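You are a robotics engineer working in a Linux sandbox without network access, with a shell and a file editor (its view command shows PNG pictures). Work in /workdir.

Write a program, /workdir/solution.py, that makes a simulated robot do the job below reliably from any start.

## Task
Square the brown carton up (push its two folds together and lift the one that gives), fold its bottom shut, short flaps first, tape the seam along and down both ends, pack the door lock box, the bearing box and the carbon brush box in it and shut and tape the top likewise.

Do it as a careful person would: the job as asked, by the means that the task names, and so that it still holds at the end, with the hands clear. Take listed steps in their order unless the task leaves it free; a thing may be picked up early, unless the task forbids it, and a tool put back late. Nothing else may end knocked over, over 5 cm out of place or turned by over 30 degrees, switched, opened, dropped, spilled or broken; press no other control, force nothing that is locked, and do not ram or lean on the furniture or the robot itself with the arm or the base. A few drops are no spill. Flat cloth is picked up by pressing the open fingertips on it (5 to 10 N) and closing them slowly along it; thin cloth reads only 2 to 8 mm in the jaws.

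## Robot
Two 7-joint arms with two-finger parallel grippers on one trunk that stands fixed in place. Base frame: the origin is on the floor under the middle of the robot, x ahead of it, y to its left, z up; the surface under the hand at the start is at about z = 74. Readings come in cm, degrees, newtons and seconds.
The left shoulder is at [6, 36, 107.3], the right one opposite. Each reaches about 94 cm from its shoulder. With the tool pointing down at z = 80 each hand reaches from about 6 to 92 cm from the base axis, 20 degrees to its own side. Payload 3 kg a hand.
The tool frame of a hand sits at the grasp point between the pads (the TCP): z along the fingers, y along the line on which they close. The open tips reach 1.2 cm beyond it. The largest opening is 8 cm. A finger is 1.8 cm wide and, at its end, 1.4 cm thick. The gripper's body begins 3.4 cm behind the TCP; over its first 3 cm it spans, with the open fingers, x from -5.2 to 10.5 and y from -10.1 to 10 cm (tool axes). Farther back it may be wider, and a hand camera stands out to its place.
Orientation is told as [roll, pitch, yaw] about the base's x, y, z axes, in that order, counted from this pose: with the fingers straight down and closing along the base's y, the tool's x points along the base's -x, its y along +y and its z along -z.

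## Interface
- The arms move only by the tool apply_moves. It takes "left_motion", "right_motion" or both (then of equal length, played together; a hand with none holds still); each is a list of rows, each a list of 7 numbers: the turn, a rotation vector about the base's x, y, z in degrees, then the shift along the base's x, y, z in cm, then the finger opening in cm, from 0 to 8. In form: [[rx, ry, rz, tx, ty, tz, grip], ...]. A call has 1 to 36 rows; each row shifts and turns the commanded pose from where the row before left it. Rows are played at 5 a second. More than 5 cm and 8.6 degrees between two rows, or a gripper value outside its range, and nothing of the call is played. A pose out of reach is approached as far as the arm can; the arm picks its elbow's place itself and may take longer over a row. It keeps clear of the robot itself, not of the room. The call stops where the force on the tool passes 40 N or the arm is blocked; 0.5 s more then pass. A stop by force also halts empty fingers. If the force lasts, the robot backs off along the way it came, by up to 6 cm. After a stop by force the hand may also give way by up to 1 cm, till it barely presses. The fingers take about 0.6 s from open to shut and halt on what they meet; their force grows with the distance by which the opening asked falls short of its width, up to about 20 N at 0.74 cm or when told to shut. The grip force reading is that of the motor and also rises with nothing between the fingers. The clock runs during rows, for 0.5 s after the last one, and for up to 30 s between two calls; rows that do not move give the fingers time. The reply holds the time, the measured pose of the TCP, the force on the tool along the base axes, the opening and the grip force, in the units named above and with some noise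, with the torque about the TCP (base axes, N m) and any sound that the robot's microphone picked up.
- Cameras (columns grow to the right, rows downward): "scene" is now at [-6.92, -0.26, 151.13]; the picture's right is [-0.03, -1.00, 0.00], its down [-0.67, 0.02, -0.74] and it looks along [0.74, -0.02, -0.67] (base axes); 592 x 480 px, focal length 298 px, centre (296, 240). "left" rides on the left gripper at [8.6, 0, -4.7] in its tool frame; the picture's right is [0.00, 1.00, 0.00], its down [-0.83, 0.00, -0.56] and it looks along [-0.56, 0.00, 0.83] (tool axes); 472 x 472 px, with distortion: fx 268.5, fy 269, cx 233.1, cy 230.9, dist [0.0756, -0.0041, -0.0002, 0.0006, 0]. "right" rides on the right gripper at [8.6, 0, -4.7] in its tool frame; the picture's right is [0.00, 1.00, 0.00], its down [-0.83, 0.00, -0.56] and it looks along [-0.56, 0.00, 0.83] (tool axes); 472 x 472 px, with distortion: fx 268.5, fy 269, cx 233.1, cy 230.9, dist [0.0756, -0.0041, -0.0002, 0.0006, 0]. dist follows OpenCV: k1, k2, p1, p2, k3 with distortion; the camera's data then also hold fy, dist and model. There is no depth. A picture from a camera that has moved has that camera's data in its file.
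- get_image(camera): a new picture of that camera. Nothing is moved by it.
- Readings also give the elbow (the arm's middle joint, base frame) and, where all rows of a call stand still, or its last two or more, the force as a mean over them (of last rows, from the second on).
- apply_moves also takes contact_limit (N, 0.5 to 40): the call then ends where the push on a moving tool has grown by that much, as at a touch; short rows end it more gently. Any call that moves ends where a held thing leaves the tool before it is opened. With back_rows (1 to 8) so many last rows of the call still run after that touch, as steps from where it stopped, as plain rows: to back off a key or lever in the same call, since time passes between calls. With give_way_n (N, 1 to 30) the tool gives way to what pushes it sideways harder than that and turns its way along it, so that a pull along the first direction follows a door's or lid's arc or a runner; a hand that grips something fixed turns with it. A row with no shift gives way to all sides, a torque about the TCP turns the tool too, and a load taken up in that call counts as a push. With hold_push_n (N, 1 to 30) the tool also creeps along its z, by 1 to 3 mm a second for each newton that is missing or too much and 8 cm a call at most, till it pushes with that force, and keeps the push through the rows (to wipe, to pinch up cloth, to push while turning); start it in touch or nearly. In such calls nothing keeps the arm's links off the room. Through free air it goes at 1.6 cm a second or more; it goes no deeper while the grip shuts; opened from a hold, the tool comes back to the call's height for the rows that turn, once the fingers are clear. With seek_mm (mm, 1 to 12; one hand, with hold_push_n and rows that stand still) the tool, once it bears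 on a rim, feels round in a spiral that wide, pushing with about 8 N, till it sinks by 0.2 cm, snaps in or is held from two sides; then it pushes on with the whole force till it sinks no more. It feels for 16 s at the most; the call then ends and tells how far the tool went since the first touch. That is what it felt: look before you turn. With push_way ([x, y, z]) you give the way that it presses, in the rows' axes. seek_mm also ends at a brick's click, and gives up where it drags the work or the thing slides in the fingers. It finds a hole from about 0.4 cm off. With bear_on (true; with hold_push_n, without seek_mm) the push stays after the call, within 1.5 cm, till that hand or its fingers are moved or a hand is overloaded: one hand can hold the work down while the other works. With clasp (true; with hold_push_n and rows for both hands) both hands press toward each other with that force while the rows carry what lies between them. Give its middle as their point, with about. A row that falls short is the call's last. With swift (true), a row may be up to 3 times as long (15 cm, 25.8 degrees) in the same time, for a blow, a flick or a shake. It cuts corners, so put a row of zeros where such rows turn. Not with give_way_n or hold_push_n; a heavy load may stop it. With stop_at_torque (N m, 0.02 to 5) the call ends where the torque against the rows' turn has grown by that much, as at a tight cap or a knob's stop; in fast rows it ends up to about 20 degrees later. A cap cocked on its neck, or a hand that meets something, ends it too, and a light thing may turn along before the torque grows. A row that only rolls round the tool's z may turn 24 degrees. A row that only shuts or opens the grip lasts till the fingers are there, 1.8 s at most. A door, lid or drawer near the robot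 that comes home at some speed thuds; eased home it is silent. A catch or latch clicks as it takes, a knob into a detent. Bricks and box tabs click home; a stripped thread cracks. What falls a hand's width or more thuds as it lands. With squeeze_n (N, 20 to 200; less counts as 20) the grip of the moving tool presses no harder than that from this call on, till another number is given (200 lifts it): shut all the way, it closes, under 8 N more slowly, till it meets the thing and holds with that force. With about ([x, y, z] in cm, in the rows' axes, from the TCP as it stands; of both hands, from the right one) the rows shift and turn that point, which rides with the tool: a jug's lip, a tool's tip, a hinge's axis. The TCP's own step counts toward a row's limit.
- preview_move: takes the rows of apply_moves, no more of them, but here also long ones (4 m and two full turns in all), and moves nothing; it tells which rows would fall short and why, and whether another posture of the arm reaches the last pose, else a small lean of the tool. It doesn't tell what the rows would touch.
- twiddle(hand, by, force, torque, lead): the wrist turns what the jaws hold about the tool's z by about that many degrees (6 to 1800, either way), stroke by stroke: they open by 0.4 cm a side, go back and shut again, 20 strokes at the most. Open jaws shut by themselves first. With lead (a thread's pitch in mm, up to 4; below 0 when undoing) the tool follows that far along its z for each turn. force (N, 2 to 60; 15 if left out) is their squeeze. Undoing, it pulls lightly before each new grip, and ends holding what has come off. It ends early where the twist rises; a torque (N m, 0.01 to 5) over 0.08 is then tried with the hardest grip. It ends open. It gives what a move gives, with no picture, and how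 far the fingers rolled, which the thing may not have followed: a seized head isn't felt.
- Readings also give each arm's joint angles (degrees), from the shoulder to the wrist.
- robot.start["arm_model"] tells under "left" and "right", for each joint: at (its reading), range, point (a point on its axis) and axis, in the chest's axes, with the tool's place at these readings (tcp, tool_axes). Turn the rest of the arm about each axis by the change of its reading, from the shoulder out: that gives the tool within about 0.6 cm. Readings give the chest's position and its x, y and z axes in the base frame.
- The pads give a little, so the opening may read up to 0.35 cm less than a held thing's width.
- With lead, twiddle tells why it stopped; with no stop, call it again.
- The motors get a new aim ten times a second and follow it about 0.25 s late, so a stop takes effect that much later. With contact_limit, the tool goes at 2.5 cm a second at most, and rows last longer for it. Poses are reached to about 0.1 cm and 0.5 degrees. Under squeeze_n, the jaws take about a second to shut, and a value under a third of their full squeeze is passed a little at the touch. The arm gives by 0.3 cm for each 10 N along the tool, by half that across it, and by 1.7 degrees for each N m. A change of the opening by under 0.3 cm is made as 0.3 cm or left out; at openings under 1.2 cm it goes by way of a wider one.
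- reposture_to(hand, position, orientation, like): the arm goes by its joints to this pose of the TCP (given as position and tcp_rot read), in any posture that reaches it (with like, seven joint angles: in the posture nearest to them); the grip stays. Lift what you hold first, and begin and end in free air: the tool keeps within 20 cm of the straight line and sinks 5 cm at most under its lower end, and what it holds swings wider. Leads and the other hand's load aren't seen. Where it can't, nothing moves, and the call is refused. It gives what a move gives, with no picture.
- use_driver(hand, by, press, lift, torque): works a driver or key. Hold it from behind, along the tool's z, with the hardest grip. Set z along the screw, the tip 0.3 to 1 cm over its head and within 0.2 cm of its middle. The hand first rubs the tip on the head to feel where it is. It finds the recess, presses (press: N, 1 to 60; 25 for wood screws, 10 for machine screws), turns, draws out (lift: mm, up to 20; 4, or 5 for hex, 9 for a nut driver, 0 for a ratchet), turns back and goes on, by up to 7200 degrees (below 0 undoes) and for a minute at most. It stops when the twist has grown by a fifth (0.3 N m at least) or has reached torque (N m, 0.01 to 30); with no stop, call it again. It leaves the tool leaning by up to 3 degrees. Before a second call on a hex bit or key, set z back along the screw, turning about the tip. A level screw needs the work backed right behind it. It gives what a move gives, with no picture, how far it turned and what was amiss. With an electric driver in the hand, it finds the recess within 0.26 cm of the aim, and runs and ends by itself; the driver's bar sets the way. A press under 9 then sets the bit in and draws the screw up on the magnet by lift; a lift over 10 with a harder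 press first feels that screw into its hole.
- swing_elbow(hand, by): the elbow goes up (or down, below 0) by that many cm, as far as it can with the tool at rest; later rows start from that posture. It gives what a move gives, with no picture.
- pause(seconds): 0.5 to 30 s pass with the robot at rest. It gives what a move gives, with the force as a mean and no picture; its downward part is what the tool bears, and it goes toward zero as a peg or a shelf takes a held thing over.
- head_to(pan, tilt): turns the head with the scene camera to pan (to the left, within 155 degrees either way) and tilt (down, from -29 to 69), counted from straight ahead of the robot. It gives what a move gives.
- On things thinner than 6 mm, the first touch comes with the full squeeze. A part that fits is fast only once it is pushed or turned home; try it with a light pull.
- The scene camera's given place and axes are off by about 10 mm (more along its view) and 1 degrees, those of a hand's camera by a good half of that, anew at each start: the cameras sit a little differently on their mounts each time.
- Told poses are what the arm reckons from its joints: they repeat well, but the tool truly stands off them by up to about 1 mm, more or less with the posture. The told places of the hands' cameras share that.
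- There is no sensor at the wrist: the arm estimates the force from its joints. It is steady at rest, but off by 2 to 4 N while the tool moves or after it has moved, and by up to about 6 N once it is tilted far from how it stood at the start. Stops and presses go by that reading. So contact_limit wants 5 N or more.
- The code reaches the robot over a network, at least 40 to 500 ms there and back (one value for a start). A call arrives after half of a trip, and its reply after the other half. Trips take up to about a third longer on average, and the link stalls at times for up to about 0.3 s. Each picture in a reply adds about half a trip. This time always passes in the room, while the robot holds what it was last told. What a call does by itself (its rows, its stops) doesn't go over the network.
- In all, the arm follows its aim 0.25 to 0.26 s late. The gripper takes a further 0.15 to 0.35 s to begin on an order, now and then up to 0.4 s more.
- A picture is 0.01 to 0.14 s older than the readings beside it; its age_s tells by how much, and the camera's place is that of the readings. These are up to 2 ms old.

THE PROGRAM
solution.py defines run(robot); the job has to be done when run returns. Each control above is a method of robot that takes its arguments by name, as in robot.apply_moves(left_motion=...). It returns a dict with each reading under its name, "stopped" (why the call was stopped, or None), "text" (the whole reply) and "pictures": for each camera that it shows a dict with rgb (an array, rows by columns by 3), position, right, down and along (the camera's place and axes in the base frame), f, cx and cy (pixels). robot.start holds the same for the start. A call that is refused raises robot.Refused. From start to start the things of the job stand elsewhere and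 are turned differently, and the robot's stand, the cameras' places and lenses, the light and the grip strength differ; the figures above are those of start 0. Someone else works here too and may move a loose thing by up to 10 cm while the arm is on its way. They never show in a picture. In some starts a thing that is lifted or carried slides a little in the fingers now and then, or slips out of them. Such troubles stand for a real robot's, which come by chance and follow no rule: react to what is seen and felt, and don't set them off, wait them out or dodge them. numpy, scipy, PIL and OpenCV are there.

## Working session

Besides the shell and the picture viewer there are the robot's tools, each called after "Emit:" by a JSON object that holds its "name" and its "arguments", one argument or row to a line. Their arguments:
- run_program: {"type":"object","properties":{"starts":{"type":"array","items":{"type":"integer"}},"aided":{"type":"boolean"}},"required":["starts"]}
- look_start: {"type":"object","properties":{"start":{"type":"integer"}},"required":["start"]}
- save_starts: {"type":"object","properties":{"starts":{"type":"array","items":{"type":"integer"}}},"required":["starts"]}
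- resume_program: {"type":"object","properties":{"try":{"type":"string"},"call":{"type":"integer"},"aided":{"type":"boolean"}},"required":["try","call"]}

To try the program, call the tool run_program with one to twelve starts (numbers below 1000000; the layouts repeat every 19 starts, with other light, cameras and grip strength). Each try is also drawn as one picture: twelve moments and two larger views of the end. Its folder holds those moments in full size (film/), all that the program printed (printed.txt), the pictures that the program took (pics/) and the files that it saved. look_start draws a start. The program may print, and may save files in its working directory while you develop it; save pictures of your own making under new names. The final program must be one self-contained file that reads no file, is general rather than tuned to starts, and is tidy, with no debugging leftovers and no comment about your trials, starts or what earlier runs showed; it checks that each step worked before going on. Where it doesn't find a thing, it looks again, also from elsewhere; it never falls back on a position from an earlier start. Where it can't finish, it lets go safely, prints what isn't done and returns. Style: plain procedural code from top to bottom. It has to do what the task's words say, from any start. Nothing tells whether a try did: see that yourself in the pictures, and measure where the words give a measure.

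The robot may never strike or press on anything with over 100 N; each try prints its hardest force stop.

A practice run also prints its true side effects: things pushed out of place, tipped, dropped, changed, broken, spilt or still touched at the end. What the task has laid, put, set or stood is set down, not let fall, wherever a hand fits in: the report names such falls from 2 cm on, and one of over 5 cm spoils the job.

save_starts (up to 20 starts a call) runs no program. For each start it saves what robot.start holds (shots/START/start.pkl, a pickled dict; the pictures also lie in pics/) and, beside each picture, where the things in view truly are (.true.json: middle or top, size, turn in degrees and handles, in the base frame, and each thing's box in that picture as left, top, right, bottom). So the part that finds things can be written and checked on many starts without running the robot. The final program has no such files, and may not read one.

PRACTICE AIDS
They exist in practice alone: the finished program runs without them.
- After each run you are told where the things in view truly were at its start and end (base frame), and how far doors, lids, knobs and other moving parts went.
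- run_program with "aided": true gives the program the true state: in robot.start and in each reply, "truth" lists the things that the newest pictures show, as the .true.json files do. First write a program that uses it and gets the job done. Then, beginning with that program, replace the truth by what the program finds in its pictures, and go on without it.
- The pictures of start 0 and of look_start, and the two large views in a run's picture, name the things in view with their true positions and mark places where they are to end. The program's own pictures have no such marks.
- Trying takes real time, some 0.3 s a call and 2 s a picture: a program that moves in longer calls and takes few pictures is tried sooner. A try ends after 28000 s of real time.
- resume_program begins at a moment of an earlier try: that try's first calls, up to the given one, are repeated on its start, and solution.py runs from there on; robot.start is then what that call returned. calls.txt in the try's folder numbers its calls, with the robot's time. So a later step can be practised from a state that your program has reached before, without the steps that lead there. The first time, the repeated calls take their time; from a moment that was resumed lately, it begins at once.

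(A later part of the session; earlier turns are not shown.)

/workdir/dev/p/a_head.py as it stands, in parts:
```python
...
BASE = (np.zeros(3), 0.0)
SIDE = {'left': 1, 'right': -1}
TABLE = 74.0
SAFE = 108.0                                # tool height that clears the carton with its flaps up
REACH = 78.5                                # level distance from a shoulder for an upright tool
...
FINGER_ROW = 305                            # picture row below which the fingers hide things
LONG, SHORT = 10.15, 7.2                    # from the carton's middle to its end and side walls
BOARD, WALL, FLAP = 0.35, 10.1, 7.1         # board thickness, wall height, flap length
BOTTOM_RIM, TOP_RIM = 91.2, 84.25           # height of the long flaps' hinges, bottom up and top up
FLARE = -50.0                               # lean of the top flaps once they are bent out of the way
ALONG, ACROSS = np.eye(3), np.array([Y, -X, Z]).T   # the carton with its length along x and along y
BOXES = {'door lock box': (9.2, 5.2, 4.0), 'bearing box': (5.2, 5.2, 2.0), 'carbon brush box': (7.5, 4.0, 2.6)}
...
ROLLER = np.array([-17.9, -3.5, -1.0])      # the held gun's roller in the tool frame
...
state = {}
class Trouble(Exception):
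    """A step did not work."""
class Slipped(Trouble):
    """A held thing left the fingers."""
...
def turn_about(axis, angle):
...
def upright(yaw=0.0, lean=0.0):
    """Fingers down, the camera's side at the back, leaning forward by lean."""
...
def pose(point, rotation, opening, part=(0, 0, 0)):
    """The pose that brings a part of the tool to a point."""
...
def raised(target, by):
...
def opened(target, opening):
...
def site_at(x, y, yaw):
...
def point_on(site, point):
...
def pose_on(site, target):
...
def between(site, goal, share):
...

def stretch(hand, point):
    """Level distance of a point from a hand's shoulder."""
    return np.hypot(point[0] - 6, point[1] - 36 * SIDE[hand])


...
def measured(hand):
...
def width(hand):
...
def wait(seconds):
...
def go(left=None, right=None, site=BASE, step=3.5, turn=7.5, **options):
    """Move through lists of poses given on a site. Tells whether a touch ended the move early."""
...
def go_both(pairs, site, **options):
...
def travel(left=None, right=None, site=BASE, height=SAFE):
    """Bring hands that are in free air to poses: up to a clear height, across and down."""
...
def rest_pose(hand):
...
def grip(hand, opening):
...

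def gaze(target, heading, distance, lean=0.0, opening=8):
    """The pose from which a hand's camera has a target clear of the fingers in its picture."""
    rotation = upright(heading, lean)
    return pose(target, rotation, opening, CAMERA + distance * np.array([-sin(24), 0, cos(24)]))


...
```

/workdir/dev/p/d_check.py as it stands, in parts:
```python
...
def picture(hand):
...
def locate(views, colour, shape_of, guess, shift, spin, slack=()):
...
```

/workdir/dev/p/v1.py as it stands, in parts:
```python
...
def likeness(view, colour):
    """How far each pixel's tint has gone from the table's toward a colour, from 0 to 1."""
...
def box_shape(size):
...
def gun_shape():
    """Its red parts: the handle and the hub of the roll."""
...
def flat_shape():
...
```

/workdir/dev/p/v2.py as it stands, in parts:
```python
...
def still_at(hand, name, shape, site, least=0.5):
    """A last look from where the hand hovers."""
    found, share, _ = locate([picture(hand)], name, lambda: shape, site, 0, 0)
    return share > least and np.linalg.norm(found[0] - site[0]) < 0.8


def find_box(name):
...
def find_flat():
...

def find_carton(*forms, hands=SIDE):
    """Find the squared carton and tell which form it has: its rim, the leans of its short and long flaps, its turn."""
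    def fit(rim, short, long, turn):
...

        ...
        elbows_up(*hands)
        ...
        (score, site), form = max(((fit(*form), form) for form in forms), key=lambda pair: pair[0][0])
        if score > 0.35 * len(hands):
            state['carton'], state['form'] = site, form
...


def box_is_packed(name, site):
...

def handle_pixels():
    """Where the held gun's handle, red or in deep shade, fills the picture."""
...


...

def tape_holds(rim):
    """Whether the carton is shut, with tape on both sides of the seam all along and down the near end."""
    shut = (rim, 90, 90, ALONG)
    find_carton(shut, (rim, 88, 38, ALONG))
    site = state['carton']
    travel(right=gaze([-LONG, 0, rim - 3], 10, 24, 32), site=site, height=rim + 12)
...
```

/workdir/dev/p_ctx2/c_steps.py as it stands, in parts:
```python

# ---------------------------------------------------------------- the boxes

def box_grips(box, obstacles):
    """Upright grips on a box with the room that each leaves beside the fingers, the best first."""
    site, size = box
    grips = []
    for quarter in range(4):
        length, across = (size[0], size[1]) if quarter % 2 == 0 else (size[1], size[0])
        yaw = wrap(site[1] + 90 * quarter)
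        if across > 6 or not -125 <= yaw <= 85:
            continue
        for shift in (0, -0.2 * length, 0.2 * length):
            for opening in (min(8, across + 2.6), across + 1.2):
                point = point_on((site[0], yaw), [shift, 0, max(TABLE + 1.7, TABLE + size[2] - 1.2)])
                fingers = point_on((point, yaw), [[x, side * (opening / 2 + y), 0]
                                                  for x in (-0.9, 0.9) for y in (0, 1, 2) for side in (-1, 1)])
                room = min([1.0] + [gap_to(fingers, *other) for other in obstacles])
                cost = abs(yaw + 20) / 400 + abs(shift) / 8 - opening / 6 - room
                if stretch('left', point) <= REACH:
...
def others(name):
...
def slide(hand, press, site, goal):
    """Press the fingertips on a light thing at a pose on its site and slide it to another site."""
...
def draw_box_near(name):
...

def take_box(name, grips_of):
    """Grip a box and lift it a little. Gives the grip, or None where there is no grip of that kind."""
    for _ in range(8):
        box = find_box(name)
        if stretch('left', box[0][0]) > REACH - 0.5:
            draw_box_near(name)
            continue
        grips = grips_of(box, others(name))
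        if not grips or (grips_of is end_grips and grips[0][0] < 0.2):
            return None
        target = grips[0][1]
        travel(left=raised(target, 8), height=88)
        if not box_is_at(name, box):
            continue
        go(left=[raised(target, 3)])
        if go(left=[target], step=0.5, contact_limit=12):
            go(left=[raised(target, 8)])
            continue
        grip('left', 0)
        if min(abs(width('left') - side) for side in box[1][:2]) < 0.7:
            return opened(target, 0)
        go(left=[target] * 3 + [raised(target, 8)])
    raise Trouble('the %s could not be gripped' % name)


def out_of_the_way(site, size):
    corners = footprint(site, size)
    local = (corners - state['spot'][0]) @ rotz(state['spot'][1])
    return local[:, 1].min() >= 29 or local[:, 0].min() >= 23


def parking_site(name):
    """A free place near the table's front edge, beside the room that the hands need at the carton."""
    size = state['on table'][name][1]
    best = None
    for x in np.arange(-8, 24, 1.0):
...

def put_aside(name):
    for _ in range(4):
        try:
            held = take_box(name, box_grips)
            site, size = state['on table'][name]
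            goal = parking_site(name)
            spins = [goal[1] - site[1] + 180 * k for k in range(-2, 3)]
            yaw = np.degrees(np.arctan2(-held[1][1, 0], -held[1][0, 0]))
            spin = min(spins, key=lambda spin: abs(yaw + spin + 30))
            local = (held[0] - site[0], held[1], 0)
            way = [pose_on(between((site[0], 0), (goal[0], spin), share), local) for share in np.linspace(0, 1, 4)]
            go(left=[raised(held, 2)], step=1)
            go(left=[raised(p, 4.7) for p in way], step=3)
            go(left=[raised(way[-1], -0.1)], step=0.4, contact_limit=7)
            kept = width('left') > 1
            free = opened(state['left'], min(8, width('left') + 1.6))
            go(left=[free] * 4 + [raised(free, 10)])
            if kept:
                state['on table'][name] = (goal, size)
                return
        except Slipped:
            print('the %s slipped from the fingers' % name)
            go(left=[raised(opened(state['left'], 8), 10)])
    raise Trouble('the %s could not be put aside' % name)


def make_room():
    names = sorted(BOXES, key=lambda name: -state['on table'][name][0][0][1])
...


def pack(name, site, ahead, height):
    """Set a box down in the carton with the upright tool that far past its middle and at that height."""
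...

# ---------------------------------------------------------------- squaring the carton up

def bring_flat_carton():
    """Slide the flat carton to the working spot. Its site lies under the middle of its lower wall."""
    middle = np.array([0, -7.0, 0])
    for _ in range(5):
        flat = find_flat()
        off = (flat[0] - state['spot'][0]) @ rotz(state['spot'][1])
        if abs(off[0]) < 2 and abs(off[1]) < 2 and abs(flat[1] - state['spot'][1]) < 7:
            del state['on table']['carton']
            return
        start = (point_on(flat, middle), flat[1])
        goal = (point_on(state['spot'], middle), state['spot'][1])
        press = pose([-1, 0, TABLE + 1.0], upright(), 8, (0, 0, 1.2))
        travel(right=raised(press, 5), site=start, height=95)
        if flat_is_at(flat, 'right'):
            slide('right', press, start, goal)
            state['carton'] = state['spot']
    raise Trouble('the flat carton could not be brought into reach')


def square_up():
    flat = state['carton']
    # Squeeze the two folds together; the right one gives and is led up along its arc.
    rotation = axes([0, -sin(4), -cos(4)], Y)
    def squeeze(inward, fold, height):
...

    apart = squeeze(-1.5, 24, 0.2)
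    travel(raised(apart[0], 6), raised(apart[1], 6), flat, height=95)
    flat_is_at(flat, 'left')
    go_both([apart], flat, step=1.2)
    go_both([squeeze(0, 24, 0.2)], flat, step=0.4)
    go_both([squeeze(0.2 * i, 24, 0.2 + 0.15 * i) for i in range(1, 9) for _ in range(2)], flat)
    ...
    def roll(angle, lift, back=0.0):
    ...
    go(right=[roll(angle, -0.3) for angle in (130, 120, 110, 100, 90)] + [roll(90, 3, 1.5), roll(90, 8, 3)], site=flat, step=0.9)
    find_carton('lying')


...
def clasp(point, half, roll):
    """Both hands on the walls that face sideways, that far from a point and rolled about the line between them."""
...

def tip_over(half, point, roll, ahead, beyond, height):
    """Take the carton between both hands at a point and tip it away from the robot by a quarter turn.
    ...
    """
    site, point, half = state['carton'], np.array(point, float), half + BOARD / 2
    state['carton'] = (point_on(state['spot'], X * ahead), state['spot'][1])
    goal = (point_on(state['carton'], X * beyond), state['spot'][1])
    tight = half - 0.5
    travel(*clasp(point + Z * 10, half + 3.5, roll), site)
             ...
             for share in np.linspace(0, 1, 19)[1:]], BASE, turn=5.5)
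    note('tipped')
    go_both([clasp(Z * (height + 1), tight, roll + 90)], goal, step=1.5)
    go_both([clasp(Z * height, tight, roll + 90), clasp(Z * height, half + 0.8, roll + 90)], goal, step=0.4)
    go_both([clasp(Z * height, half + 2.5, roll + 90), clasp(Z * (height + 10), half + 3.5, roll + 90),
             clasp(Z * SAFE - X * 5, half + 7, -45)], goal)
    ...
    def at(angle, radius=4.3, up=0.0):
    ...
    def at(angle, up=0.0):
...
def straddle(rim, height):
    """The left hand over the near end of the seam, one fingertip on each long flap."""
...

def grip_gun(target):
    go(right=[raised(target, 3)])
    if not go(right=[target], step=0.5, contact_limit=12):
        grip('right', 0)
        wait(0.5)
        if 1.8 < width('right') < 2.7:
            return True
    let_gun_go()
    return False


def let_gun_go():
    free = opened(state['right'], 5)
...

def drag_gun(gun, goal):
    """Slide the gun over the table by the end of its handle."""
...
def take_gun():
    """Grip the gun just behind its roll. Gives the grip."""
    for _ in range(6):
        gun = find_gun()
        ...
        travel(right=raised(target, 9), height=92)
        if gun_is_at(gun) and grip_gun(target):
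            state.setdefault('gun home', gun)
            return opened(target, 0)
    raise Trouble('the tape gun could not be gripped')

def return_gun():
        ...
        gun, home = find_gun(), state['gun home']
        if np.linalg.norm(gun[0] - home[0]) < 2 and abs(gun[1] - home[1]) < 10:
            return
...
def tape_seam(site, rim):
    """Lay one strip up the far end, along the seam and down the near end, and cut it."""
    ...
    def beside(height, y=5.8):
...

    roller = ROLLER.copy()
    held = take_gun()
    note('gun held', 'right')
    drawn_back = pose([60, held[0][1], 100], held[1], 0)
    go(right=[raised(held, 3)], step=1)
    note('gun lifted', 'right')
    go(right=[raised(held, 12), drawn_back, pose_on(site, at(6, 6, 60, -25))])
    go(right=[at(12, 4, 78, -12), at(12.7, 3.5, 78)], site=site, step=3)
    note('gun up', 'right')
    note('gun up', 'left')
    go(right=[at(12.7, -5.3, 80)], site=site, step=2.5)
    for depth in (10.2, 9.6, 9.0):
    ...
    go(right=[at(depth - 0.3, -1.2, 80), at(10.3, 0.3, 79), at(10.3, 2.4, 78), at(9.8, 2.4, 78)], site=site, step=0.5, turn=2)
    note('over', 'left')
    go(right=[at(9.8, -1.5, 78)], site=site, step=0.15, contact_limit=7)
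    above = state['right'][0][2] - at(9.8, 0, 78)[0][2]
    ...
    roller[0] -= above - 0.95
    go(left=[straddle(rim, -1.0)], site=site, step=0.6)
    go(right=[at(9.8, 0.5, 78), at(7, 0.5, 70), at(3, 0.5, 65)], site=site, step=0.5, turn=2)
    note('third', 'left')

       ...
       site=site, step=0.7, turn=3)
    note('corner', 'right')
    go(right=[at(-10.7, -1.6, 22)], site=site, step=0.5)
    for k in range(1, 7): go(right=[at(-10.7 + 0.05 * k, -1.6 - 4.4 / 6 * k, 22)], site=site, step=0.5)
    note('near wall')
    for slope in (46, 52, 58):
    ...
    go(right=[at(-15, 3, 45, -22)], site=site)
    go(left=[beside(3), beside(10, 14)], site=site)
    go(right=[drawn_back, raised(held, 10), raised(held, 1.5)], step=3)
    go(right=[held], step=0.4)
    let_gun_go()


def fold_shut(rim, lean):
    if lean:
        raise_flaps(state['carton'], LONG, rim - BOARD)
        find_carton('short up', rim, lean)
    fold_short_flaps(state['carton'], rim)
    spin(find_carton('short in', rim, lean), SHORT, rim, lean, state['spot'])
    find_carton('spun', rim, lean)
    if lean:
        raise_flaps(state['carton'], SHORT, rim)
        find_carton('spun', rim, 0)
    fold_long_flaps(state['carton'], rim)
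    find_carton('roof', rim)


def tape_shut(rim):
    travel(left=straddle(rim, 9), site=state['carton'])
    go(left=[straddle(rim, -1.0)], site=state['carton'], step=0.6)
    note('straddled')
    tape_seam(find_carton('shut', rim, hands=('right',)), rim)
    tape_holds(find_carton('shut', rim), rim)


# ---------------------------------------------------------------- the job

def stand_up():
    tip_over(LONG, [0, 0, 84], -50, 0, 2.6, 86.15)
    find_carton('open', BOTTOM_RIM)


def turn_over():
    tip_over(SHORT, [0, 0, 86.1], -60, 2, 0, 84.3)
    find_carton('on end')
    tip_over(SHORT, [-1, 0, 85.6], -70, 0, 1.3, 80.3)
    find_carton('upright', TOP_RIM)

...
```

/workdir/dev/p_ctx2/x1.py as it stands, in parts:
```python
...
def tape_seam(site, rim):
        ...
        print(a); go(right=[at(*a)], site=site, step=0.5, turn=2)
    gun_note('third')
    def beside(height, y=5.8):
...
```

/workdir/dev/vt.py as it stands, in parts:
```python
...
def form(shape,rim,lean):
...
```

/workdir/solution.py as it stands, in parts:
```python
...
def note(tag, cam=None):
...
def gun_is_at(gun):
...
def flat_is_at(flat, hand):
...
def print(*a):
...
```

```bash
cd /workdir/dev; python - <<'E'
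s=open('p/v2.py').read()
a=s.index('def handle_pixels'); b=s.index('def tape_holds')
s=s[:a]+'''def held_pixels(hand, name):
    """Where a held thing shows in the hand's picture. The gun's handle is so near that it is partly black."""
    view = picture(hand)
    if name in BOXES:
        return likeness(view, name) > 0.5
    red = view['tint'][..., 0] - state['table tint'][hand][0] > 0.5
    return (red | (view['rgb'].max(axis=2) < 25))[:FINGER_ROW]


def has_slid(hand, name):
    now, before = held_pixels(hand, name), state['as gripped']
    print('  seat', name, before.mean().round(3), ((now & before).sum() / (now | before).sum()).round(3))
    return (now & before).sum() < (0.75 if name in BOXES else 0.9) * (now | before).sum()


'''+s[b:]
s=s.replace('''    """A last look from where the hand hovers."""
    found, share, _ = locate([picture(hand)], name, lambda: shape, site, 0, 0)
    return share > least and np.linalg.norm(found[0] - site[0]) < 0.8
''','''    """A last look from where the hand hovers. A site that was doubted and then found again is trusted."""
    found, share, _ = locate([picture(hand)], name, lambda: shape, site, 0, 0)
    doubted = state.pop('doubted', BASE)
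    if (share > least and apart(found, site) < 0.8) or apart(doubted, site) < 0.4:
        return True
    state['doubted'] = site
    return False
''')
s=s.replace("def find_carton(*forms, hands=SIDE):","def find_carton(*forms, hands=SIDE, least=0.7):").replace("score > 0.35 * len(hands)","score > least")
s=s.replace('''    shut = (rim, 90, 90, ALONG)
    find_carton(shut, (rim, 88, 38, ALONG))
''','''    find_carton((rim, 90, 90, ALONG), (rim, 88, 38, ALONG))
''')
open('p/v2.py','w').write(s)

s=open('p/a_head.py').read()
s=s.replace('''def stretch(hand''','''def apart(site, other):
    return np.linalg.norm((site[0] - other[0])[:2])


def stretch(hand''')
s=s.replace('''def gaze(target''','''def set_down(hand, target):
    """Lower a held thing until it bears on something or the hand is at a pose, and let it go."""
    go(**{hand: [target]}, step=0.4, contact_limit=8 if hand == 'left' else 12)
    let_go(hand)


def let_go(hand, rise=12):
    free = opened(state[hand], min(8, max(5, width(hand) + 1.8)))
    go(**{hand: [free] * 4 + [raised(free, rise)]}, step=2.5)


def back_off():
    """After a trouble: set down what is held and draw both hands back and up."""
    for hand in SIDE:
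        try:
            point, rotation, opening = state[hand] = measured(hand)
            if opening == 0 and width(hand) > 0.15:
                set_down(hand, raised(state[hand], TABLE + 1.7 - point[2] if width(hand) > 1.5 else 0))
            elif point[2] < SAFE - 8:
                clear = pose(point - 4 * rotation[:, 2] + Z, rotation, opening)
                go(**{hand: [clear, raised(clear, 8)]}, step=2)
        except Trouble as trouble:
            print(trouble)


def gaze(target''')
open('p/a_head.py','w').write(s)

s=open('p/c_steps.py').read()
def rep(a,b,n=1):
    global s
    assert s.count(a)>=1,a
    s=s.replace(a,b)
def cut(a,b,new):
    global s
    i=s.index(a); j=s.index(b,i); s=s[:i]+new+s[j:]
rep('''# ---------------------------------------------------------------- the boxes

''','''# ---------------------------------------------------------------- the boxes

def lift(hand, name, held):
    """Lift a gripped thing a little and tell whether it still sits as it was gripped. If not, it is let go."""
    state['as gripped'] = held_pixels(hand, name)
    try:
        go(**{hand: [raised(held, 4.5)]}, step=1)
        if not has_slid(hand, name):
            return True
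        print('the %s slid in the fingers' % name)
        set_down(hand, held)
    except Slipped:
        print('the %s slipped from the fingers' % name)
        let_go(hand)
    return False


''')
cut('def take_box','def out_of_the_way','''def take_box(name, grips_of):
    """Grip a box and lift it a little. Gives the grip, or None where there is no grip of that kind."""
    for _ in range(10):
        site, size = find_box(name)
        if stretch('left', site[0]) > REACH - 0.5:
            draw_box_near(name)
            continue
        grips = grips_of((site, size), others(name))
        if not grips or (grips_of is end_grips and grips[0][0] < 0.2):
            return None
        target = grips[0][1]
        travel(left=raised(target, 8), height=88)
        if not still_at('left', name, box_shape(size), site):
            continue
        go(left=[raised(target, 3)])
        if go(left=[target], step=0.5, contact_limit=12):
            go(left=[raised(target, 8)])
            continue
        grip('left', 0)
        if min(abs(width('left') - side) for side in size[:2]) > 0.7:
            go(left=[target] * 3 + [raised(target, 8)])
        elif lift('left', name, opened(target, 0)):
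            return opened(target, 0)
    raise Trouble('the %s could not be gripped' % name)


def lost_box(name):
    """It is to be looked for under the hand."""
    print('the %s slipped from the fingers' % name)
    site, size = state['on table'][name]
    state['on table'][name] = (site_at(*state['left'][0][:2], site[1]), size)
    let_go('left')


''')
cut('def put_aside','def make_room','''def put_aside(name):
    for _ in range(4):
        goal = parking_site(name)
        held = take_box(name, box_grips)
        if held is None:
            raise Trouble('the %s offers no grip' % name)
        site, size = state['on table'][name]
        yaw = np.degrees(np.arctan2(-held[1][1, 0], -held[1][0, 0]))
        swing = min((goal[1] - site[1] + 180 * k for k in range(-2, 3)), key=lambda swing: abs(yaw + swing + 30))
        local = (held[0] - site[0], held[1], 0)
        way = [pose_on(between((site[0], 0), (goal[0], swing), share), local) for share in np.linspace(0, 1, 4)]
        try:
            go(left=[raised(point, 4.7) for point in way], step=3)
            if width('left') < 1:
                raise Slipped()
            set_down('left', raised(way[-1], -0.1))
            state['on table'][name] = (goal, size)
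            return
        except Slipped:
            lost_box(name)
    raise Trouble('the %s could not be put aside' % name)


''')
cut('def pack(','# ---------------------------------------------------------------- squaring','''def pack(name, ahead, height):
    """Set a box down in the carton with the upright tool that far past its middle and at that height."""
    for _ in range(4):
        site = state['carton']
        held = take_box(name, end_grips if name == 'door lock box' else box_grips)
        if held is None:
            put_aside(name)
            continue
        target = pose([ahead, 0, height], upright(), 0)
        if name != 'door lock box':
            off_middle = (held[0] - state['on table'][name][0][0]) @ held[1][:, 0]
            target = pose([ahead - off_middle, 0, max(80.45, height + held[0][2] - TABLE)], upright(), 0)
        try:
            travel(left=raised(target, 14), site=site, height=97)
            go(left=[raised(target, 4)], site=site, step=2)
            if width('left') < 1:
                raise Slipped()
            go(left=[target], site=site, step=0.3, contact_limit=7)
            let_go('left', 16)
        except Slipped:
            lost_box(name)
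            travel(left=raised(opened(target, 8), 16), site=site, height=97)
        if box_is_packed(name, site):
            del state['on table'][name]
            return
    raise Trouble('the %s is not in the carton' % name)


''')
cut('def bring_flat_carton','    # Squeeze the two','''def bring_flat_carton():
    """Slide the flat carton to the working spot. Its site lies under the middle of its lower wall."""
    middle = np.array([0, -7.0, 0])
    for _ in range(6):
        flat = find_flat()
        if np.abs(flat[0] - state['spot'][0]).max() < 2 and abs(flat[1] - state['spot'][1]) < 7:
            return flat
        start = (point_on(flat, middle), flat[1])
        goal = (point_on(state['spot'], middle), state['spot'][1])
        press = pose([-1, 0, TABLE + 1.0], upright(), 8, (0, 0, 1.2))
        travel(right=raised(press, 5), site=start, height=95)
        slide('right', press, start, goal)
        state['carton'] = state['spot']
    raise Trouble('the flat carton could not be brought into reach')


def open_flat_carton(flat):
''')
rep('''    apart = squeeze(-1.5, 24, 0.2)
    travel(raised(apart[0], 6), raised(apart[1], 6), flat, height=95)
    flat_is_at(flat, 'left')
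    go_both([apart], flat, step=1.2)
''','''    wide = squeeze(-1.5, 24, 0.2)
    travel(raised(wide[0], 6), raised(wide[1], 6), flat, height=95)
    if not still_at('left', 'carton', flat_shape(), flat, 0.25):
        raise Trouble('the flat carton has moved')
    go_both([wide], flat, step=1.2)
''')
rep('''    find_carton('lying')
''','')
for t in ("'alone'","'100'","'over'"): rep("note(%s, 'scene')"%t,"note(%s)"%t)
rep('def tip_over(half,','def tip_over(site, half,')
rep("    site, point, half = state['carton'], np.array","    point, half = np.array")
rep('''    go_both([clasp(Z * height, half + 2.5, roll + 90), clasp(Z * (height + 10)''','''    go_both([clasp(Z * height, half + 2.5, roll + 90), clasp(Z * (height + 10)''')
rep('''    state['carton'] = (point_on(state['spot'], X * ahead), state['spot'][1])
    goal = (point_on(state['carton'], X * beyond), state['spot'][1])
''','''    goal = (point_on(state['spot'], X * (ahead + beyond)), state['spot'][1])
''')
rep('''    note('tipped')
''','''    state['carton'] = (point_on(state['spot'], X * ahead), state['spot'][1])
''')
cut('def grip_gun','def drag_gun','''def grip_gun(target):
    go(right=[raised(target, 3)])
    if not go(right=[target], step=0.5, contact_limit=12):
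        grip('right', 0)
        wait(0.5)
        if 1.8 < width('right') < 2.7:
            return True
    let_go('right')
    return False


''')
rep("let_gun_go()","let_go('right')")
rep('''    """Grip the gun just behind its roll. Gives the grip."""
    for _ in range(6):''','''    """Grip the gun just behind its roll and lift it a little. Gives the grip."""
    for _ in range(8):''')
rep('''        if gun_is_at(gun) and grip_gun(target):
            state.setdefault('gun home', gun)
            return opened(target, 0)
''','''        if still_at('right', 'tape gun', gun_shape(), gun) and grip_gun(target):
            state.setdefault('gun home', gun)
            if lift('right', 'tape gun', opened(target, 0)):
                return opened(target, 0)
''')
rep("np.linalg.norm(gun[0] - home[0]) < 2","apart(gun, home) < 2")
rep('''    roller = ROLLER.copy()
    held = take_gun()
    note('gun held', 'right')
    drawn_back = pose([60, held[0][1], 100], held[1], 0)
    go(right=[raised(held, 3)], step=1)
    note('gun lifted', 'right')
    go(right=[raised(held, 12), drawn_back, pose_on(site, at(6, 6, 60, -25))])
    go(right=[at(12, 4, 78, -12), at(12.7, 3.5, 78)], site=site, step=3)
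    note('gun up', 'right')
    note('gun up', 'left')
''','''    roller, pressing = ROLLER.copy(), state['left']
    go(right=[at(6, 6, 60, -25)], site=site)
    go(right=[at(12, 4, 78, -12), at(12.7, 3.5, 78)], site=site, step=3)
    if has_slid('right', 'tape gun'):
        raise Trouble('the tape gun slid in the fingers')
''')
rep("    note('over', 'left')\n","")
rep("    go(left=[straddle(rim, -1.0)], site=site, step=0.6)\n    go(right=[at(9.8, 0.5","    go(left=[pressing], step=0.6)\n    go(right=[at(9.8, 0.5")
rep("note('third', 'left')","note('third')")
rep("note('corner', 'right')","note('corner')")
rep("    for k in range(1, 7): go(right=[at(-10.7 + 0.05 * k, -1.6 - 4.4 / 6 * k, 22)], site=site, step=0.5)\n","    note('in')\n    go(right=[at(-10.4, -6, 22)], site=site, step=0.5)\n")
i=s.index("    go(left=[beside(3), beside(10, 14)], site=site)\n")
s=s[:i]+'''    go(left=[beside(3), beside(10, 14)], site=site)


def hold_shut(rim):
    """Press both long flaps level with the left hand. Gives the carton's site."""
    for _ in range(4):
        site = state['carton']
        travel(left=straddle(rim, 9), site=site)
        go(left=[straddle(rim, -1.0)], site=site, step=0.6)
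        try:
            find_carton((rim, 90, 90, ALONG), hands=['right'], least=0.5)
            if apart(state['carton'], site) < 1:
                return state['carton']
        except Trouble as trouble:
            print(trouble)
        go(left=[straddle(rim, 9)], site=site)
        find_carton((rim, 88, 38, ALONG), (rim, 90, 90, ALONG))
    raise Trouble('the flaps could not be held shut')


def tape_shut(rim):
    for _ in range(3):
        site = hold_shut(rim)
        held = take_gun()
        drawn_back = pose([60, held[0][1], 100], held[1], 0)
        try:
            go(right=[raised(held, 12), drawn_back])
            tape_seam(site, rim)
        except Trouble as trouble:
            print(trouble)
            point, rotation, _ = raised(state['right'], 10)
            go(right=[(point, rotation, 0), (point - 22 * Y, rotation, 0)], step=2)
            go(left=[raised(state['left'], 10)])
        go(right=[drawn_back, raised(held, 10), raised(held, 4.5)], step=3)
        set_down('right', held)
        if tape_holds(rim):
            return
    raise Trouble('the tape does not hold')


# ---------------------------------------------------------------- the job

def reshape(form, action, *arguments):
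    """Work on the carton until it is seen to have a new form."""
    for _ in range(3):
        try:
            action(state['carton'], *arguments)
        except Trouble as trouble:
            print(trouble)
            back_off()
        if find_carton(form, state['form']) is form:
            return
    raise Trouble('the carton does not take the shape that it should')


def square_up():
    for _ in range(4):
        flat = bring_flat_carton()
        try:
            open_flat_carton(flat)
            find_carton((BOTTOM_RIM, 0, 0, turn_about(Y, -90) @ ACROSS))
            del state['on table']['carton']
            return
        except Trouble as trouble:
            print(trouble)
            back_off()
    raise Trouble('the carton could not be squared up')


def stand_up():
    reshape((BOTTOM_RIM, 0, 0, ACROSS), tip_over, LONG, [0, 0, 84], -50, 0, 2.6, 86.15)


def fold_shut(rim, flare):
    if flare:
        reshape((rim, 8, flare, ACROSS), raise_flaps, LONG, rim - BOARD)
    reshape((rim, 88, flare, ACROSS), fold_short_flaps, rim)
    reshape((rim, 88, flare, ALONG), spin, SHORT, rim, flare, state['spot'])
    if flare:
        reshape((rim, 88, 0, ALONG), raise_flaps, SHORT, rim)
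    reshape((rim, 88, 38, ALONG), fold_long_flaps, rim)


def turn_over():
    reshape((TOP_RIM, 0, 0, turn_about(Y, -90)), tip_over, SHORT, [0, 0, 86.1], -60, 2, 0, 84.3)
    reshape((TOP_RIM, 0, 0, ALONG), tip_over, SHORT, [-1, 0, 85.6], -70, 0, 1.3, 80.3)


def open_out():
    near = X * (state['edge'] + 9 - state['spot'][0][0])
    spots = [(state['spot'][0] + shift, 0.0) for shift in [*np.linspace(0 * X, near, 4), *np.linspace(near + Y, near + 6 * Y, 6)]]
    spot = next((spot for spot in spots if stretch('left', spot[0] + 2.4 * X) <= REACH), spots[-1])
    reshape((TOP_RIM, 0, FLARE, ALONG), bend_flaps_out, SHORT, TOP_RIM)
    reshape((TOP_RIM, 0, FLARE, ACROSS), spin, LONG, TOP_RIM - BOARD, 0, spot)
    reshape((TOP_RIM, FLARE, FLARE, ACROSS), bend_flaps_out, LONG, TOP_RIM - BOARD)


def pack_boxes():
    travel(right=rest_pose('right'))
    pack('door lock box', 2.4, 80.35)
    pack('bearing box', 0.9, 78.5)
    pack('carbon brush box', 0.9, 80.5)
    find_carton(state['form'])


STEPS = (('look over the table', survey, ()),
         ('make room', make_room, ()),
         ('square the carton up', square_up, ()),
         ('stand it bottom up', stand_up, ()),
         ('fold the bottom shut', fold_shut, (BOTTOM_RIM, 0)),
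         ('tape the bottom', tape_shut, (BOTTOM_RIM,)),
         ('turn the carton over', turn_over, ()),
         ('bend the top flaps out', open_out, ()),
         ('pack the boxes', pack_boxes, ()),
         ('fold the top shut', fold_shut, (TOP_RIM, FLARE)),
         ('tape the top', tape_shut, (TOP_RIM,)),
         ('put the gun back', return_gun, ()))


def run(robot):
    state.update(robot=robot, reply=robot.start, left=(None, None, 8), right=(None, None, 8))
    state.update(left=measured('left'), right=measured('right'))
    for number, (_, step, arguments) in enumerate(STEPS):
        try:
            step(*arguments)
        except (Trouble, robot.Refused) as trouble:
            print('Stopped: %s. Not done: %s.' % (trouble, ', '.join(name for name, _, _ in STEPS[number:])))
            back_off()
            return
    travel(rest_pose('left'), rest_pose('right'))
'''
open('p/c_steps.py','w').write(s)
E
python build.py check; python -m pyflakes ../solution.py 2>&1 | head
```

```text
python3.13: No module named pyflakes
```

Emit:
{"name": "run_program", "arguments": {
  "starts": [20,40,60,24,45,6],
  "aided": true
}}

```text
start 20: the program ran to its end; ended at 551 s after 273 calls; force stops 0; side effects: none; picture: runs/040_start20/film.png
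truly, at the start (base frame, cm): brown carton middle [74.6, -22.9, 74.2], turned -88.0 degrees; door lock box middle [69.8, 0.4, 76.0], turned 147.0 degrees; brown carton inside top [70.1, -23.1, 81.3], turned -88.0 degrees; bearing box middle [81.5, -4.0, 75.0], turned 77.0 degrees; carbon brush box middle [77.6, 13.4, 75.3], turned -85.0 degrees; brown carton left bottom flap middle [66.2, -20.3, 74.8], turned to 0.0 degrees (shut 90.0, open 0.0); brown carton front bottom flap middle [66.0, -23.3, 74.2], turned to 0.0 degrees (shut 90.0, open 0.0); brown carton back bottom flap middle [66.5, -37.3, 75.1], turned to 0.0 degrees (shut 90.0, open 0.0); brown carton right bottom flap middle [67.0, -40.3, 74.4], turned to -0.0 degrees (shut 90.0, open 0.0); brown carton left wall middle [74.5, -19.9, 74.8], turned to 2.0 degrees (shut 90.0, open 0.0); brown carton back wall middle [75.2, -36.9, 75.1], turned to 178.0 degrees (shut 90.0, open 0.0)
truly, at the end (base frame, cm): brown carton middle [71.9, -10.6, 79.2], turned -93.0 degrees; door lock box middle [58.3, 29.3, 76.0], turned -180.0 degrees; brown carton inside top [64.8, -10.3, 74.8], turned -93.0 degrees; bearing box middle [69.2, 22.2, 75.0], turned 0.0 degrees; carbon brush box middle [57.1, 21.2, 75.3], turned 0.0 degrees; brown carton left top flap middle [65.3, 2.3, 86.3], turned to -48.8 degrees (shut 90.0, open 0.0); brown carton right top flap middle [64.2, -23.5, 86.2], turned to -50.3 degrees (shut 90.0, open 0.0); brown carton left bottom flap middle [65.2, -4.0, 74.6], turned to 89.8 degrees (shut 90.0, open 0.0); brown carton back top flap middle [54.9, -10.4, 86.7], turned to -48.5 degrees (shut 90.0, open 0.0); brown carton back wall middle [57.6, -10.5, 79.2], turned to 92.6 degrees (shut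 90.0, open 0.0); brown carton right wall middle [64.2, -20.8, 79.2], turned to 87.4 degrees (shut 90.0, open 0.0); folded blue t-shirt middle [74.5, 67.7, 77.1], turned -89.0 degrees; brown carton front top flap middle [74.7, -10.8, 86.6], turned to -50.1 degrees (shut 90.0, open 0.0); brown carton front bottom flap middle [68.4, -10.5, 74.2], turned to 90.2 degrees (shut 90.0, open 0.0); folded blue t-shirt middle [73.7, 68.0, 75.0], turned -91.0 degrees
truly, parts that move: brown carton left bottom flap turns from 90 (shut) to 0 (open) degrees: 0 at the start, 0 to 164.6 on the way, 89.8 at the end; brown carton front bottom flap turns from 90 (shut) to 0 (open) degrees: 0 at the start, -0.1 to 90.3 on the way, 90.2 at the end; brown carton back bottom flap turns from 90 (shut) to 0 (open) degrees: 0 at the start, 0 to 90.4 on the way, 90 at the end; brown carton right bottom flap turns from 90 (shut) to 0 (open) degrees: -0 at the start, -0 to 167.2 on the way, 89.9 at the end; brown carton left wall turns from 90 (shut) to 0 (open) degrees: 2 at the start, 2 to 135 on the way, 87.4 at the end; brown carton back wall turns from 90 (shut) to 0 (open) degrees: 178 at the start, 45 to 178 on the way, 92.6 at the end; brown carton left top flap turns from 90 (shut) to 0 (open) degrees: 0 at the start, -98.3 to 0 on the way, -48.8 at the end; brown carton front top flap turns from 90 (shut) to 0 (open) degrees: 0 at the start, -101 to 1.1 on the way, -50.1 at the end
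NOT DONE: pack the boxes - Trouble('the door lock box is not in the carton') | line ['pack_boxes:1195', 'pack:807']

start 40: the program ran to its end; ended at 795 s after 342 calls; force stops 0; side effects: none; picture: runs/040_start40/film.png
truly, at the start (base frame, cm): brown carton middle [63.7, -15.4, 74.2], turned -93.0 degrees; door lock box middle [65.0, 3.3, 76.0], turned -115.0 degrees; brown carton inside top [59.3, -15.1, 81.3], turned -93.0 degrees; bearing box middle [81.3, 19.5, 75.0], turned 3.0 degrees; carbon brush box middle [67.5, 20.8, 75.3], turned -14.0 degrees; brown carton back bottom flap middle [54.4, -28.9, 75.1], turned to 0.0 degrees (shut 90.0, open 0.0); brown carton front bottom flap middle [55.1, -14.9, 74.2], turned to 0.0 degrees (shut 90.0, open 0.0); brown carton back wall middle [63.0, -29.3, 75.1], turned to 178.0 degrees (shut 90.0, open 0.0); brown carton left bottom flap middle [55.6, -12.0, 74.8], turned to 0.0 degrees (shut 90.0, open 0.0); brown carton left wall middle [63.9, -12.4, 74.8], turned to 2.0 degrees (shut 90.0, open 0.0); brown carton back top flap middle [71.7, -29.8, 75.1], turned to 0.0 degrees (shut 90.0, open 0.0); brown carton front top flap middle [72.3, -15.8, 74.2], turned to 0.0 degrees (shut 90.0, open 0.0); brown carton left top flap middle [72.1, -12.8, 74.8], turned to 0.0 degrees (shut 90.0, open 0.0)
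truly, at the end (base frame, cm): brown carton middle [64.0, 1.3, 79.2], turned 0.0 degrees
truly, parts that move: brown carton back bottom flap turns from 90 (shut) to 0 (open) degrees: 0 at the start, -1.5 to 90.3 on the way, 90.1 at the end; brown carton front bottom flap turns from 90 (shut) to 0 (open) degrees: 0 at the start, -1.2 to 90.3 on the way, 90.1 at the end; brown carton back wall turns from 90 (shut) to 0 (open) degrees: 178 at the start, 45 to 178 on the way, 92 at the end; brown carton left bottom flap turns from 90 (shut) to 0 (open) degrees: 0 at the start, 0 to 166.8 on the way, 89.7 at the end; brown carton left wall turns from 90 (shut) to 0 (open) degrees: 2 at the start, 2 to 135 on the way, 88 at the end; brown carton back top flap turns from 90 (shut) to 0 (open) degrees: 0 at the start, -99.1 to 90.4 on the way, 90.2 at the end; brown carton front top flap turns from 90 (shut) to 0 (open) degrees: 0 at the start, -98.8 to 90.4 on the way, 90.3 at the end; brown carton left top flap turns from 90 (shut) to 0 (open) degrees: 0 at the start, -100.2 to 165.8 on the way, 90 at the end
ALL DONE 794.8

start 60: the program ran to its end; ended at 368 s after 145 calls; force stops 0; side effects: wc carton back bottom is still touched; wc carton front bottom is still touched; picture: runs/040_start60/film.png
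truly, at the start (base frame, cm): brown carton middle [73.6, -24.6, 74.2], turned -72.0 degrees; door lock box middle [66.7, -6.9, 76.0], turned 143.0 degrees; brown carton inside top [69.4, -26.0, 81.3], turned -72.0 degrees; bearing box middle [67.5, 18.9, 75.0], turned 105.0 degrees; carbon brush box middle [67.4, 3.8, 75.3], turned -87.0 degrees; brown carton front bottom flap middle [65.4, -27.2, 74.2], turned to 0.0 degrees (shut 90.0, open 0.0); brown carton left bottom flap middle [64.9, -24.2, 74.8], turned to 0.0 degrees (shut 90.0, open 0.0); brown carton back bottom flap middle [69.6, -40.5, 75.1], turned to 0.0 degrees (shut 90.0, open 0.0); brown carton right bottom flap middle [70.9, -43.3, 74.4], turned to -0.0 degrees (shut 90.0, open 0.0); brown carton left wall middle [72.7, -21.7, 74.8], turned to 2.0 degrees (shut 90.0, open 0.0); brown carton back wall middle [77.9, -37.9, 75.1], turned to 178.0 degrees (shut 90.0, open 0.0); red tape gun middle [70.5, -57.0, 76.9], turned 12.0 degrees
truly, at the end (base frame, cm): brown carton middle [64.3, -22.1, 86.1], turned 0.0 degrees; door lock box middle [77.3, 20.3, 76.0], turned 90.0 degrees; brown carton left bottom flap middle [58.0, -15.1, 90.8], turned to 90.1 degrees (shut 90.0, open 0.0); brown carton front bottom flap middle [64.3, -18.6, 91.2], turned to 90.3 degrees (shut 90.0, open 0.0); brown carton left wall middle [54.5, -14.9, 86.1], turned to 87.2 degrees (shut 90.0, open 0.0); brown carton back bottom flap middle [65.0, -11.4, 91.2], turned to 90.3 degrees (shut 90.0, open 0.0); brown carton back wall middle [65.0, -7.8, 86.1], turned to 92.8 degrees (shut 90.0, open 0.0); brown carton right bottom flap middle [71.3, -14.9, 90.8], turned to 90.0 degrees (shut 90.0, open 0.0); brown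 carton left top flap middle [54.5, -14.9, 77.9], turned to 0.0 degrees (shut 90.0, open 0.0); brown carton front top flap middle [64.3, -22.1, 77.5], turned to 1.0 degrees (shut 90.0, open 0.0); brown carton right wall middle [74.9, -15.0, 86.1], turned to 87.2 degrees (shut 90.0, open 0.0); brown carton back top flap middle [65.0, -7.8, 77.5], turned to 0.2 degrees (shut 90.0, open 0.0); brown carton right top flap middle [74.9, -15.1, 77.9], turned to -0.0 degrees (shut 90.0, open 0.0); red tape gun middle [87.8, -40.6, 76.7], turned -140.0 degrees
truly, parts that move: brown carton front bottom flap turns from 90 (shut) to 0 (open) degrees: 0 at the start, -0.1 to 90.3 on the way, 90.3 at the end; brown carton left bottom flap turns from 90 (shut) to 0 (open) degrees: 0 at the start, 0 to 167.5 on the way, 90.1 at the end; brown carton back bottom flap turns from 90 (shut) to 0 (open) degrees: 0 at the start, 0 to 90.3 on the way, 90.3 at the end; brown carton right bottom flap turns from 90 (shut) to 0 (open) degrees: -0 at the start, -0 to 167.7 on the way, 90 at the end; brown carton left wall turns from 90 (shut) to 0 (open) degrees: 2 at the start, 2 to 135 on the way, 87.2 at the end; brown carton back wall turns from 90 (shut) to 0 (open) degrees: 178 at the start, 45 to 178 on the way, 92.8 at the end; brown carton left top flap turns from 90 (shut) to 0 (open) degrees: 0 at the start, 0 to 0 on the way, 0 at the end; brown carton front top flap turns from 90 (shut) to 0 (open) degrees: 0 at the start, 0 to 1.3 on the way, 1 at the end
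NOT DONE: tape the bottom - Trouble('the tape gun is not to be seen') | line ['tape_shut:1119', 'take_gun:1022', 'find_gun:549', 'find:529']

start 24: the program ran to its end; ended at 467 s after 207 calls; force stops 0; side effects: wc gun is still touched; picture: runs/040_start24/film.png
truly, at the start (base frame, cm): brown carton middle [70.8, -10.7, 74.2], turned -115.0 degrees; door lock box middle [79.1, 7.8, 76.0], turned -43.0 degrees; brown carton inside top [66.7, -8.8, 81.3], turned -115.0 degrees; bearing box middle [64.3, 28.6, 75.0], turned -27.0 degrees; carbon brush box middle [75.6, 26.7, 75.3], turned 100.0 degrees; brown carton back wall middle [64.9, -23.4, 75.1], turned to 178.0 degrees (shut 90.0, open 0.0); brown carton back bottom flap middle [57.1, -19.8, 75.1], turned to 0.0 degrees (shut 90.0, open 0.0); brown carton back top flap middle [72.8, -27.0, 75.1], turned to 0.0 degrees (shut 90.0, open 0.0); brown carton front bottom flap middle [62.9, -7.1, 74.2], turned to 0.0 degrees (shut 90.0, open 0.0); brown carton left wall middle [72.0, -8.0, 74.8], turned to 2.0 degrees (shut 90.0, open 0.0); brown carton front top flap middle [78.6, -14.3, 74.2], turned to 0.0 degrees (shut 90.0, open 0.0); brown carton left bottom flap middle [64.6, -4.5, 74.8], turned to 0.0 degrees (shut 90.0, open 0.0); brown carton left top flap middle [79.5, -11.4, 74.8], turned to 0.0 degrees (shut 90.0, open 0.0); red tape gun middle [70.9, -47.5, 76.9], turned 0.0 degrees
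truly, at the end (base frame, cm): brown carton middle [57.8, -12.1, 86.1], turned -7.0 degrees; door lock box middle [67.1, 40.0, 76.0], turned 0.0 degrees; brown carton inside top [58.7, -5.0, 90.6], turned -7.0 degrees; bearing box middle [64.3, 28.6, 75.0], turned -27.0 degrees; carbon brush box middle [56.1, 35.9, 75.3], turned 90.0 degrees; red tape gun middle [37.1, -25.6, 107.4], turned -13.0 degrees; brown carton back bottom flap middle [59.8, -1.5, 91.2], turned to 90.3 degrees (shut 90.0, open 0.0); brown carton back wall middle [60.2, 2.1, 86.1], turned to 92.7 degrees (shut 90.0, open 0.0); brown carton left bottom flap middle [52.4, -4.3, 90.8], turned to 90.0 degrees (shut 90.0, open 0.0); brown carton right bottom flap middle [65.6, -5.7, 90.8], turned to 90.0 degrees (shut 90.0, open 0.0); brown carton front bottom flap middle [58.2, -8.5, 91.2], turned to 89.5 degrees (shut 90.0, open 0.0); brown carton left wall middle [48.9, -3.7, 86.1], turned to 87.3 degrees (shut 90.0, open 0.0); brown carton right wall middle [69.1, -6.3, 86.1], turned to 87.3 degrees (shut 90.0, open 0.0); brown carton back top flap middle [60.2, 2.1, 77.5], turned to 0.5 degrees (shut 90.0, open 0.0); brown carton left top flap middle [48.9, -3.7, 77.9], turned to 0.0 degrees (shut 90.0, open 0.0); brown carton front top flap middle [57.8, -12.0, 77.5], turned to 0.7 degrees (shut 90.0, open 0.0)
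truly, parts that move: brown carton back wall turns from 90 (shut) to 0 (open) degrees: 178 at the start, 45 to 178 on the way, 92.7 at the end; brown carton back bottom flap turns from 90 (shut) to 0 (open) degrees: 0 at the start, -1.5 to 90.3 on the way, 90.3 at the end; brown carton back top flap turns from 90 (shut) to 0 (open) degrees: 0 at the start, -1.3 to 0.5 on the way, 0.5 at the end; brown carton front bottom flap turns from 90 (shut) to 0 (open) degrees: 0 at the start, -1.4 to 90.3 on the way, 89.5 at the end; brown carton left wall turns from 90 (shut) to 0 (open) degrees: 2 at the start, 2 to 135 on the way, 87.3 at the end; brown carton front top flap turns from 90 (shut) to 0 (open) degrees: 0 at the start, 0 to 2.2 on the way, 0.7 at the end; brown carton left bottom flap turns from 90 (shut) to 0 (open) degrees: 0 at the start, 0 to 165.6 on the way, 90 at the end; brown carton left top flap turns from 90 (shut) to 0 (open) degrees: 0 at the start, 0 to 0 on the way, 0 at the end
the tape gun slid in the fingers
NOT DONE: tape the bottom - Trouble('a hand fell 51 cm short of its aim') | line ['tape_shut:1129', 'go:185']

start 45: the program ran to its end; ended at 938 s after 394 calls; force stops 0; side effects: none; picture: runs/040_start45/film.png
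truly, at the start (base frame, cm): brown carton middle [66.0, -12.8, 74.2], turned -80.0 degrees; door lock box middle [64.7, 18.5, 76.0], turned 158.0 degrees; brown carton inside top [61.6, -13.5, 81.3], turned -80.0 degrees; bearing box middle [83.2, 24.3, 75.0], turned -155.0 degrees; carbon brush box middle [83.4, 8.1, 75.3], turned 49.0 degrees; brown carton back bottom flap middle [59.9, -28.0, 75.1], turned to 0.0 degrees (shut 90.0, open 0.0); brown carton back wall middle [68.4, -26.6, 75.1], turned to 178.0 degrees (shut 90.0, open 0.0); brown carton front bottom flap middle [57.5, -14.3, 74.2], turned to 0.0 degrees (shut 90.0, open 0.0); brown carton left bottom flap middle [57.4, -11.2, 74.8], turned to 0.0 degrees (shut 90.0, open 0.0); brown carton back top flap middle [76.9, -25.1, 75.1], turned to 0.0 degrees (shut 90.0, open 0.0); brown carton left wall middle [65.5, -9.8, 74.8], turned to 2.0 degrees (shut 90.0, open 0.0); brown carton front top flap middle [74.5, -11.3, 74.2], turned to 0.0 degrees (shut 90.0, open 0.0); brown carton left top flap middle [73.6, -8.4, 74.8], turned to 0.0 degrees (shut 90.0, open 0.0); red tape gun middle [81.4, -55.5, 76.9], turned 23.0 degrees
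truly, at the end (base frame, cm): brown carton middle [63.8, 1.4, 79.2], turned -1.0 degrees
truly, parts that move: brown carton back bottom flap turns from 90 (shut) to 0 (open) degrees: 0 at the start, 0 to 90.4 on the way, 90 at the end; brown carton back wall turns from 90 (shut) to 0 (open) degrees: 178 at the start, 45 to 178 on the way, 92.7 at the end; brown carton front bottom flap turns from 90 (shut) to 0 (open) degrees: 0 at the start, 0 to 90.3 on the way, 90 at the end; brown carton left bottom flap turns from 90 (shut) to 0 (open) degrees: 0 at the start, 0 to 167.1 on the way, 89.7 at the end; brown carton back top flap turns from 90 (shut) to 0 (open) degrees: 0 at the start, -98.8 to 90.4 on the way, 90.2 at the end; brown carton left wall turns from 90 (shut) to 0 (open) degrees: 2 at the start, 2 to 135 on the way, 87.3 at the end; brown carton front top flap turns from 90 (shut) to 0 (open) degrees: 0 at the start, -97.7 to 90.3 on the way, 90.3 at the end; brown carton left top flap turns from 90 (shut) to 0 (open) degrees: 0 at the start, -98.2 to 166.4 on the way, 90 at the end
the tape did not stick
ALL DONE 937.9

start 6: the program ran to its end; ended at 845 s after 399 calls; force stops 0; side effects: none; picture: runs/040_start6/film.png
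truly, at the start (base frame, cm): brown carton middle [78.5, -23.9, 74.2], turned -103.0 degrees; door lock box middle [70.8, 2.7, 76.0], turned -47.0 degrees; brown carton inside top [74.2, -22.9, 81.3], turned -103.0 degrees; bearing box middle [84.4, -1.2, 75.0], turned -13.0 degrees; carbon brush box middle [73.6, 17.4, 75.3], turned -16.0 degrees; brown carton back bottom flap middle [66.9, -35.6, 75.1], turned to 0.0 degrees (shut 90.0, open 0.0); brown carton right bottom flap middle [66.6, -38.6, 74.4], turned to -0.0 degrees (shut 90.0, open 0.0); brown carton front bottom flap middle [70.1, -22.0, 74.2], turned to 0.0 degrees (shut 90.0, open 0.0); brown carton left bottom flap middle [71.1, -19.1, 74.8], turned to 0.0 degrees (shut 90.0, open 0.0); brown carton back wall middle [75.3, -37.5, 75.1], turned to 178.0 degrees (shut 90.0, open 0.0)
truly, at the end (base frame, cm): brown carton middle [71.1, 1.2, 79.2], turned 0.0 degrees
truly, parts that move: brown carton back bottom flap turns from 90 (shut) to 0 (open) degrees: 0 at the start, 0 to 90.3 on the way, 90 at the end; brown carton right bottom flap turns from 90 (shut) to 0 (open) degrees: -0 at the start, -0 to 166.4 on the way, 89.7 at the end; brown carton front bottom flap turns from 90 (shut) to 0 (open) degrees: 0 at the start, -0.3 to 90.4 on the way, 90 at the end; brown carton left bottom flap turns from 90 (shut) to 0 (open) degrees: 0 at the start, 0 to 167.5 on the way, 89.7 at the end; brown carton back wall turns from 90 (shut) to 0 (open) degrees: 178 at the start, 45 to 178 on the way, 92.2 at the end; brown carton left wall turns from 90 (shut) to 0 (open) degrees: 2 at the start, 2 to 135 on the way, 87.8 at the end; brown carton left top flap turns from 90 (shut) to 0 (open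) degrees: 0 at the start, -99.6 to 166.7 on the way, 90 at the end; brown carton back top flap turns from 90 (shut) to 0 (open) degrees: 0 at the start, -99.9 to 90.3 on the way, 90.2 at the end
the carbon brush box slipped from the fingers
the bearing box slipped from the fingers
the bearing box slipped from the fingers
ALL DONE 845.0
```

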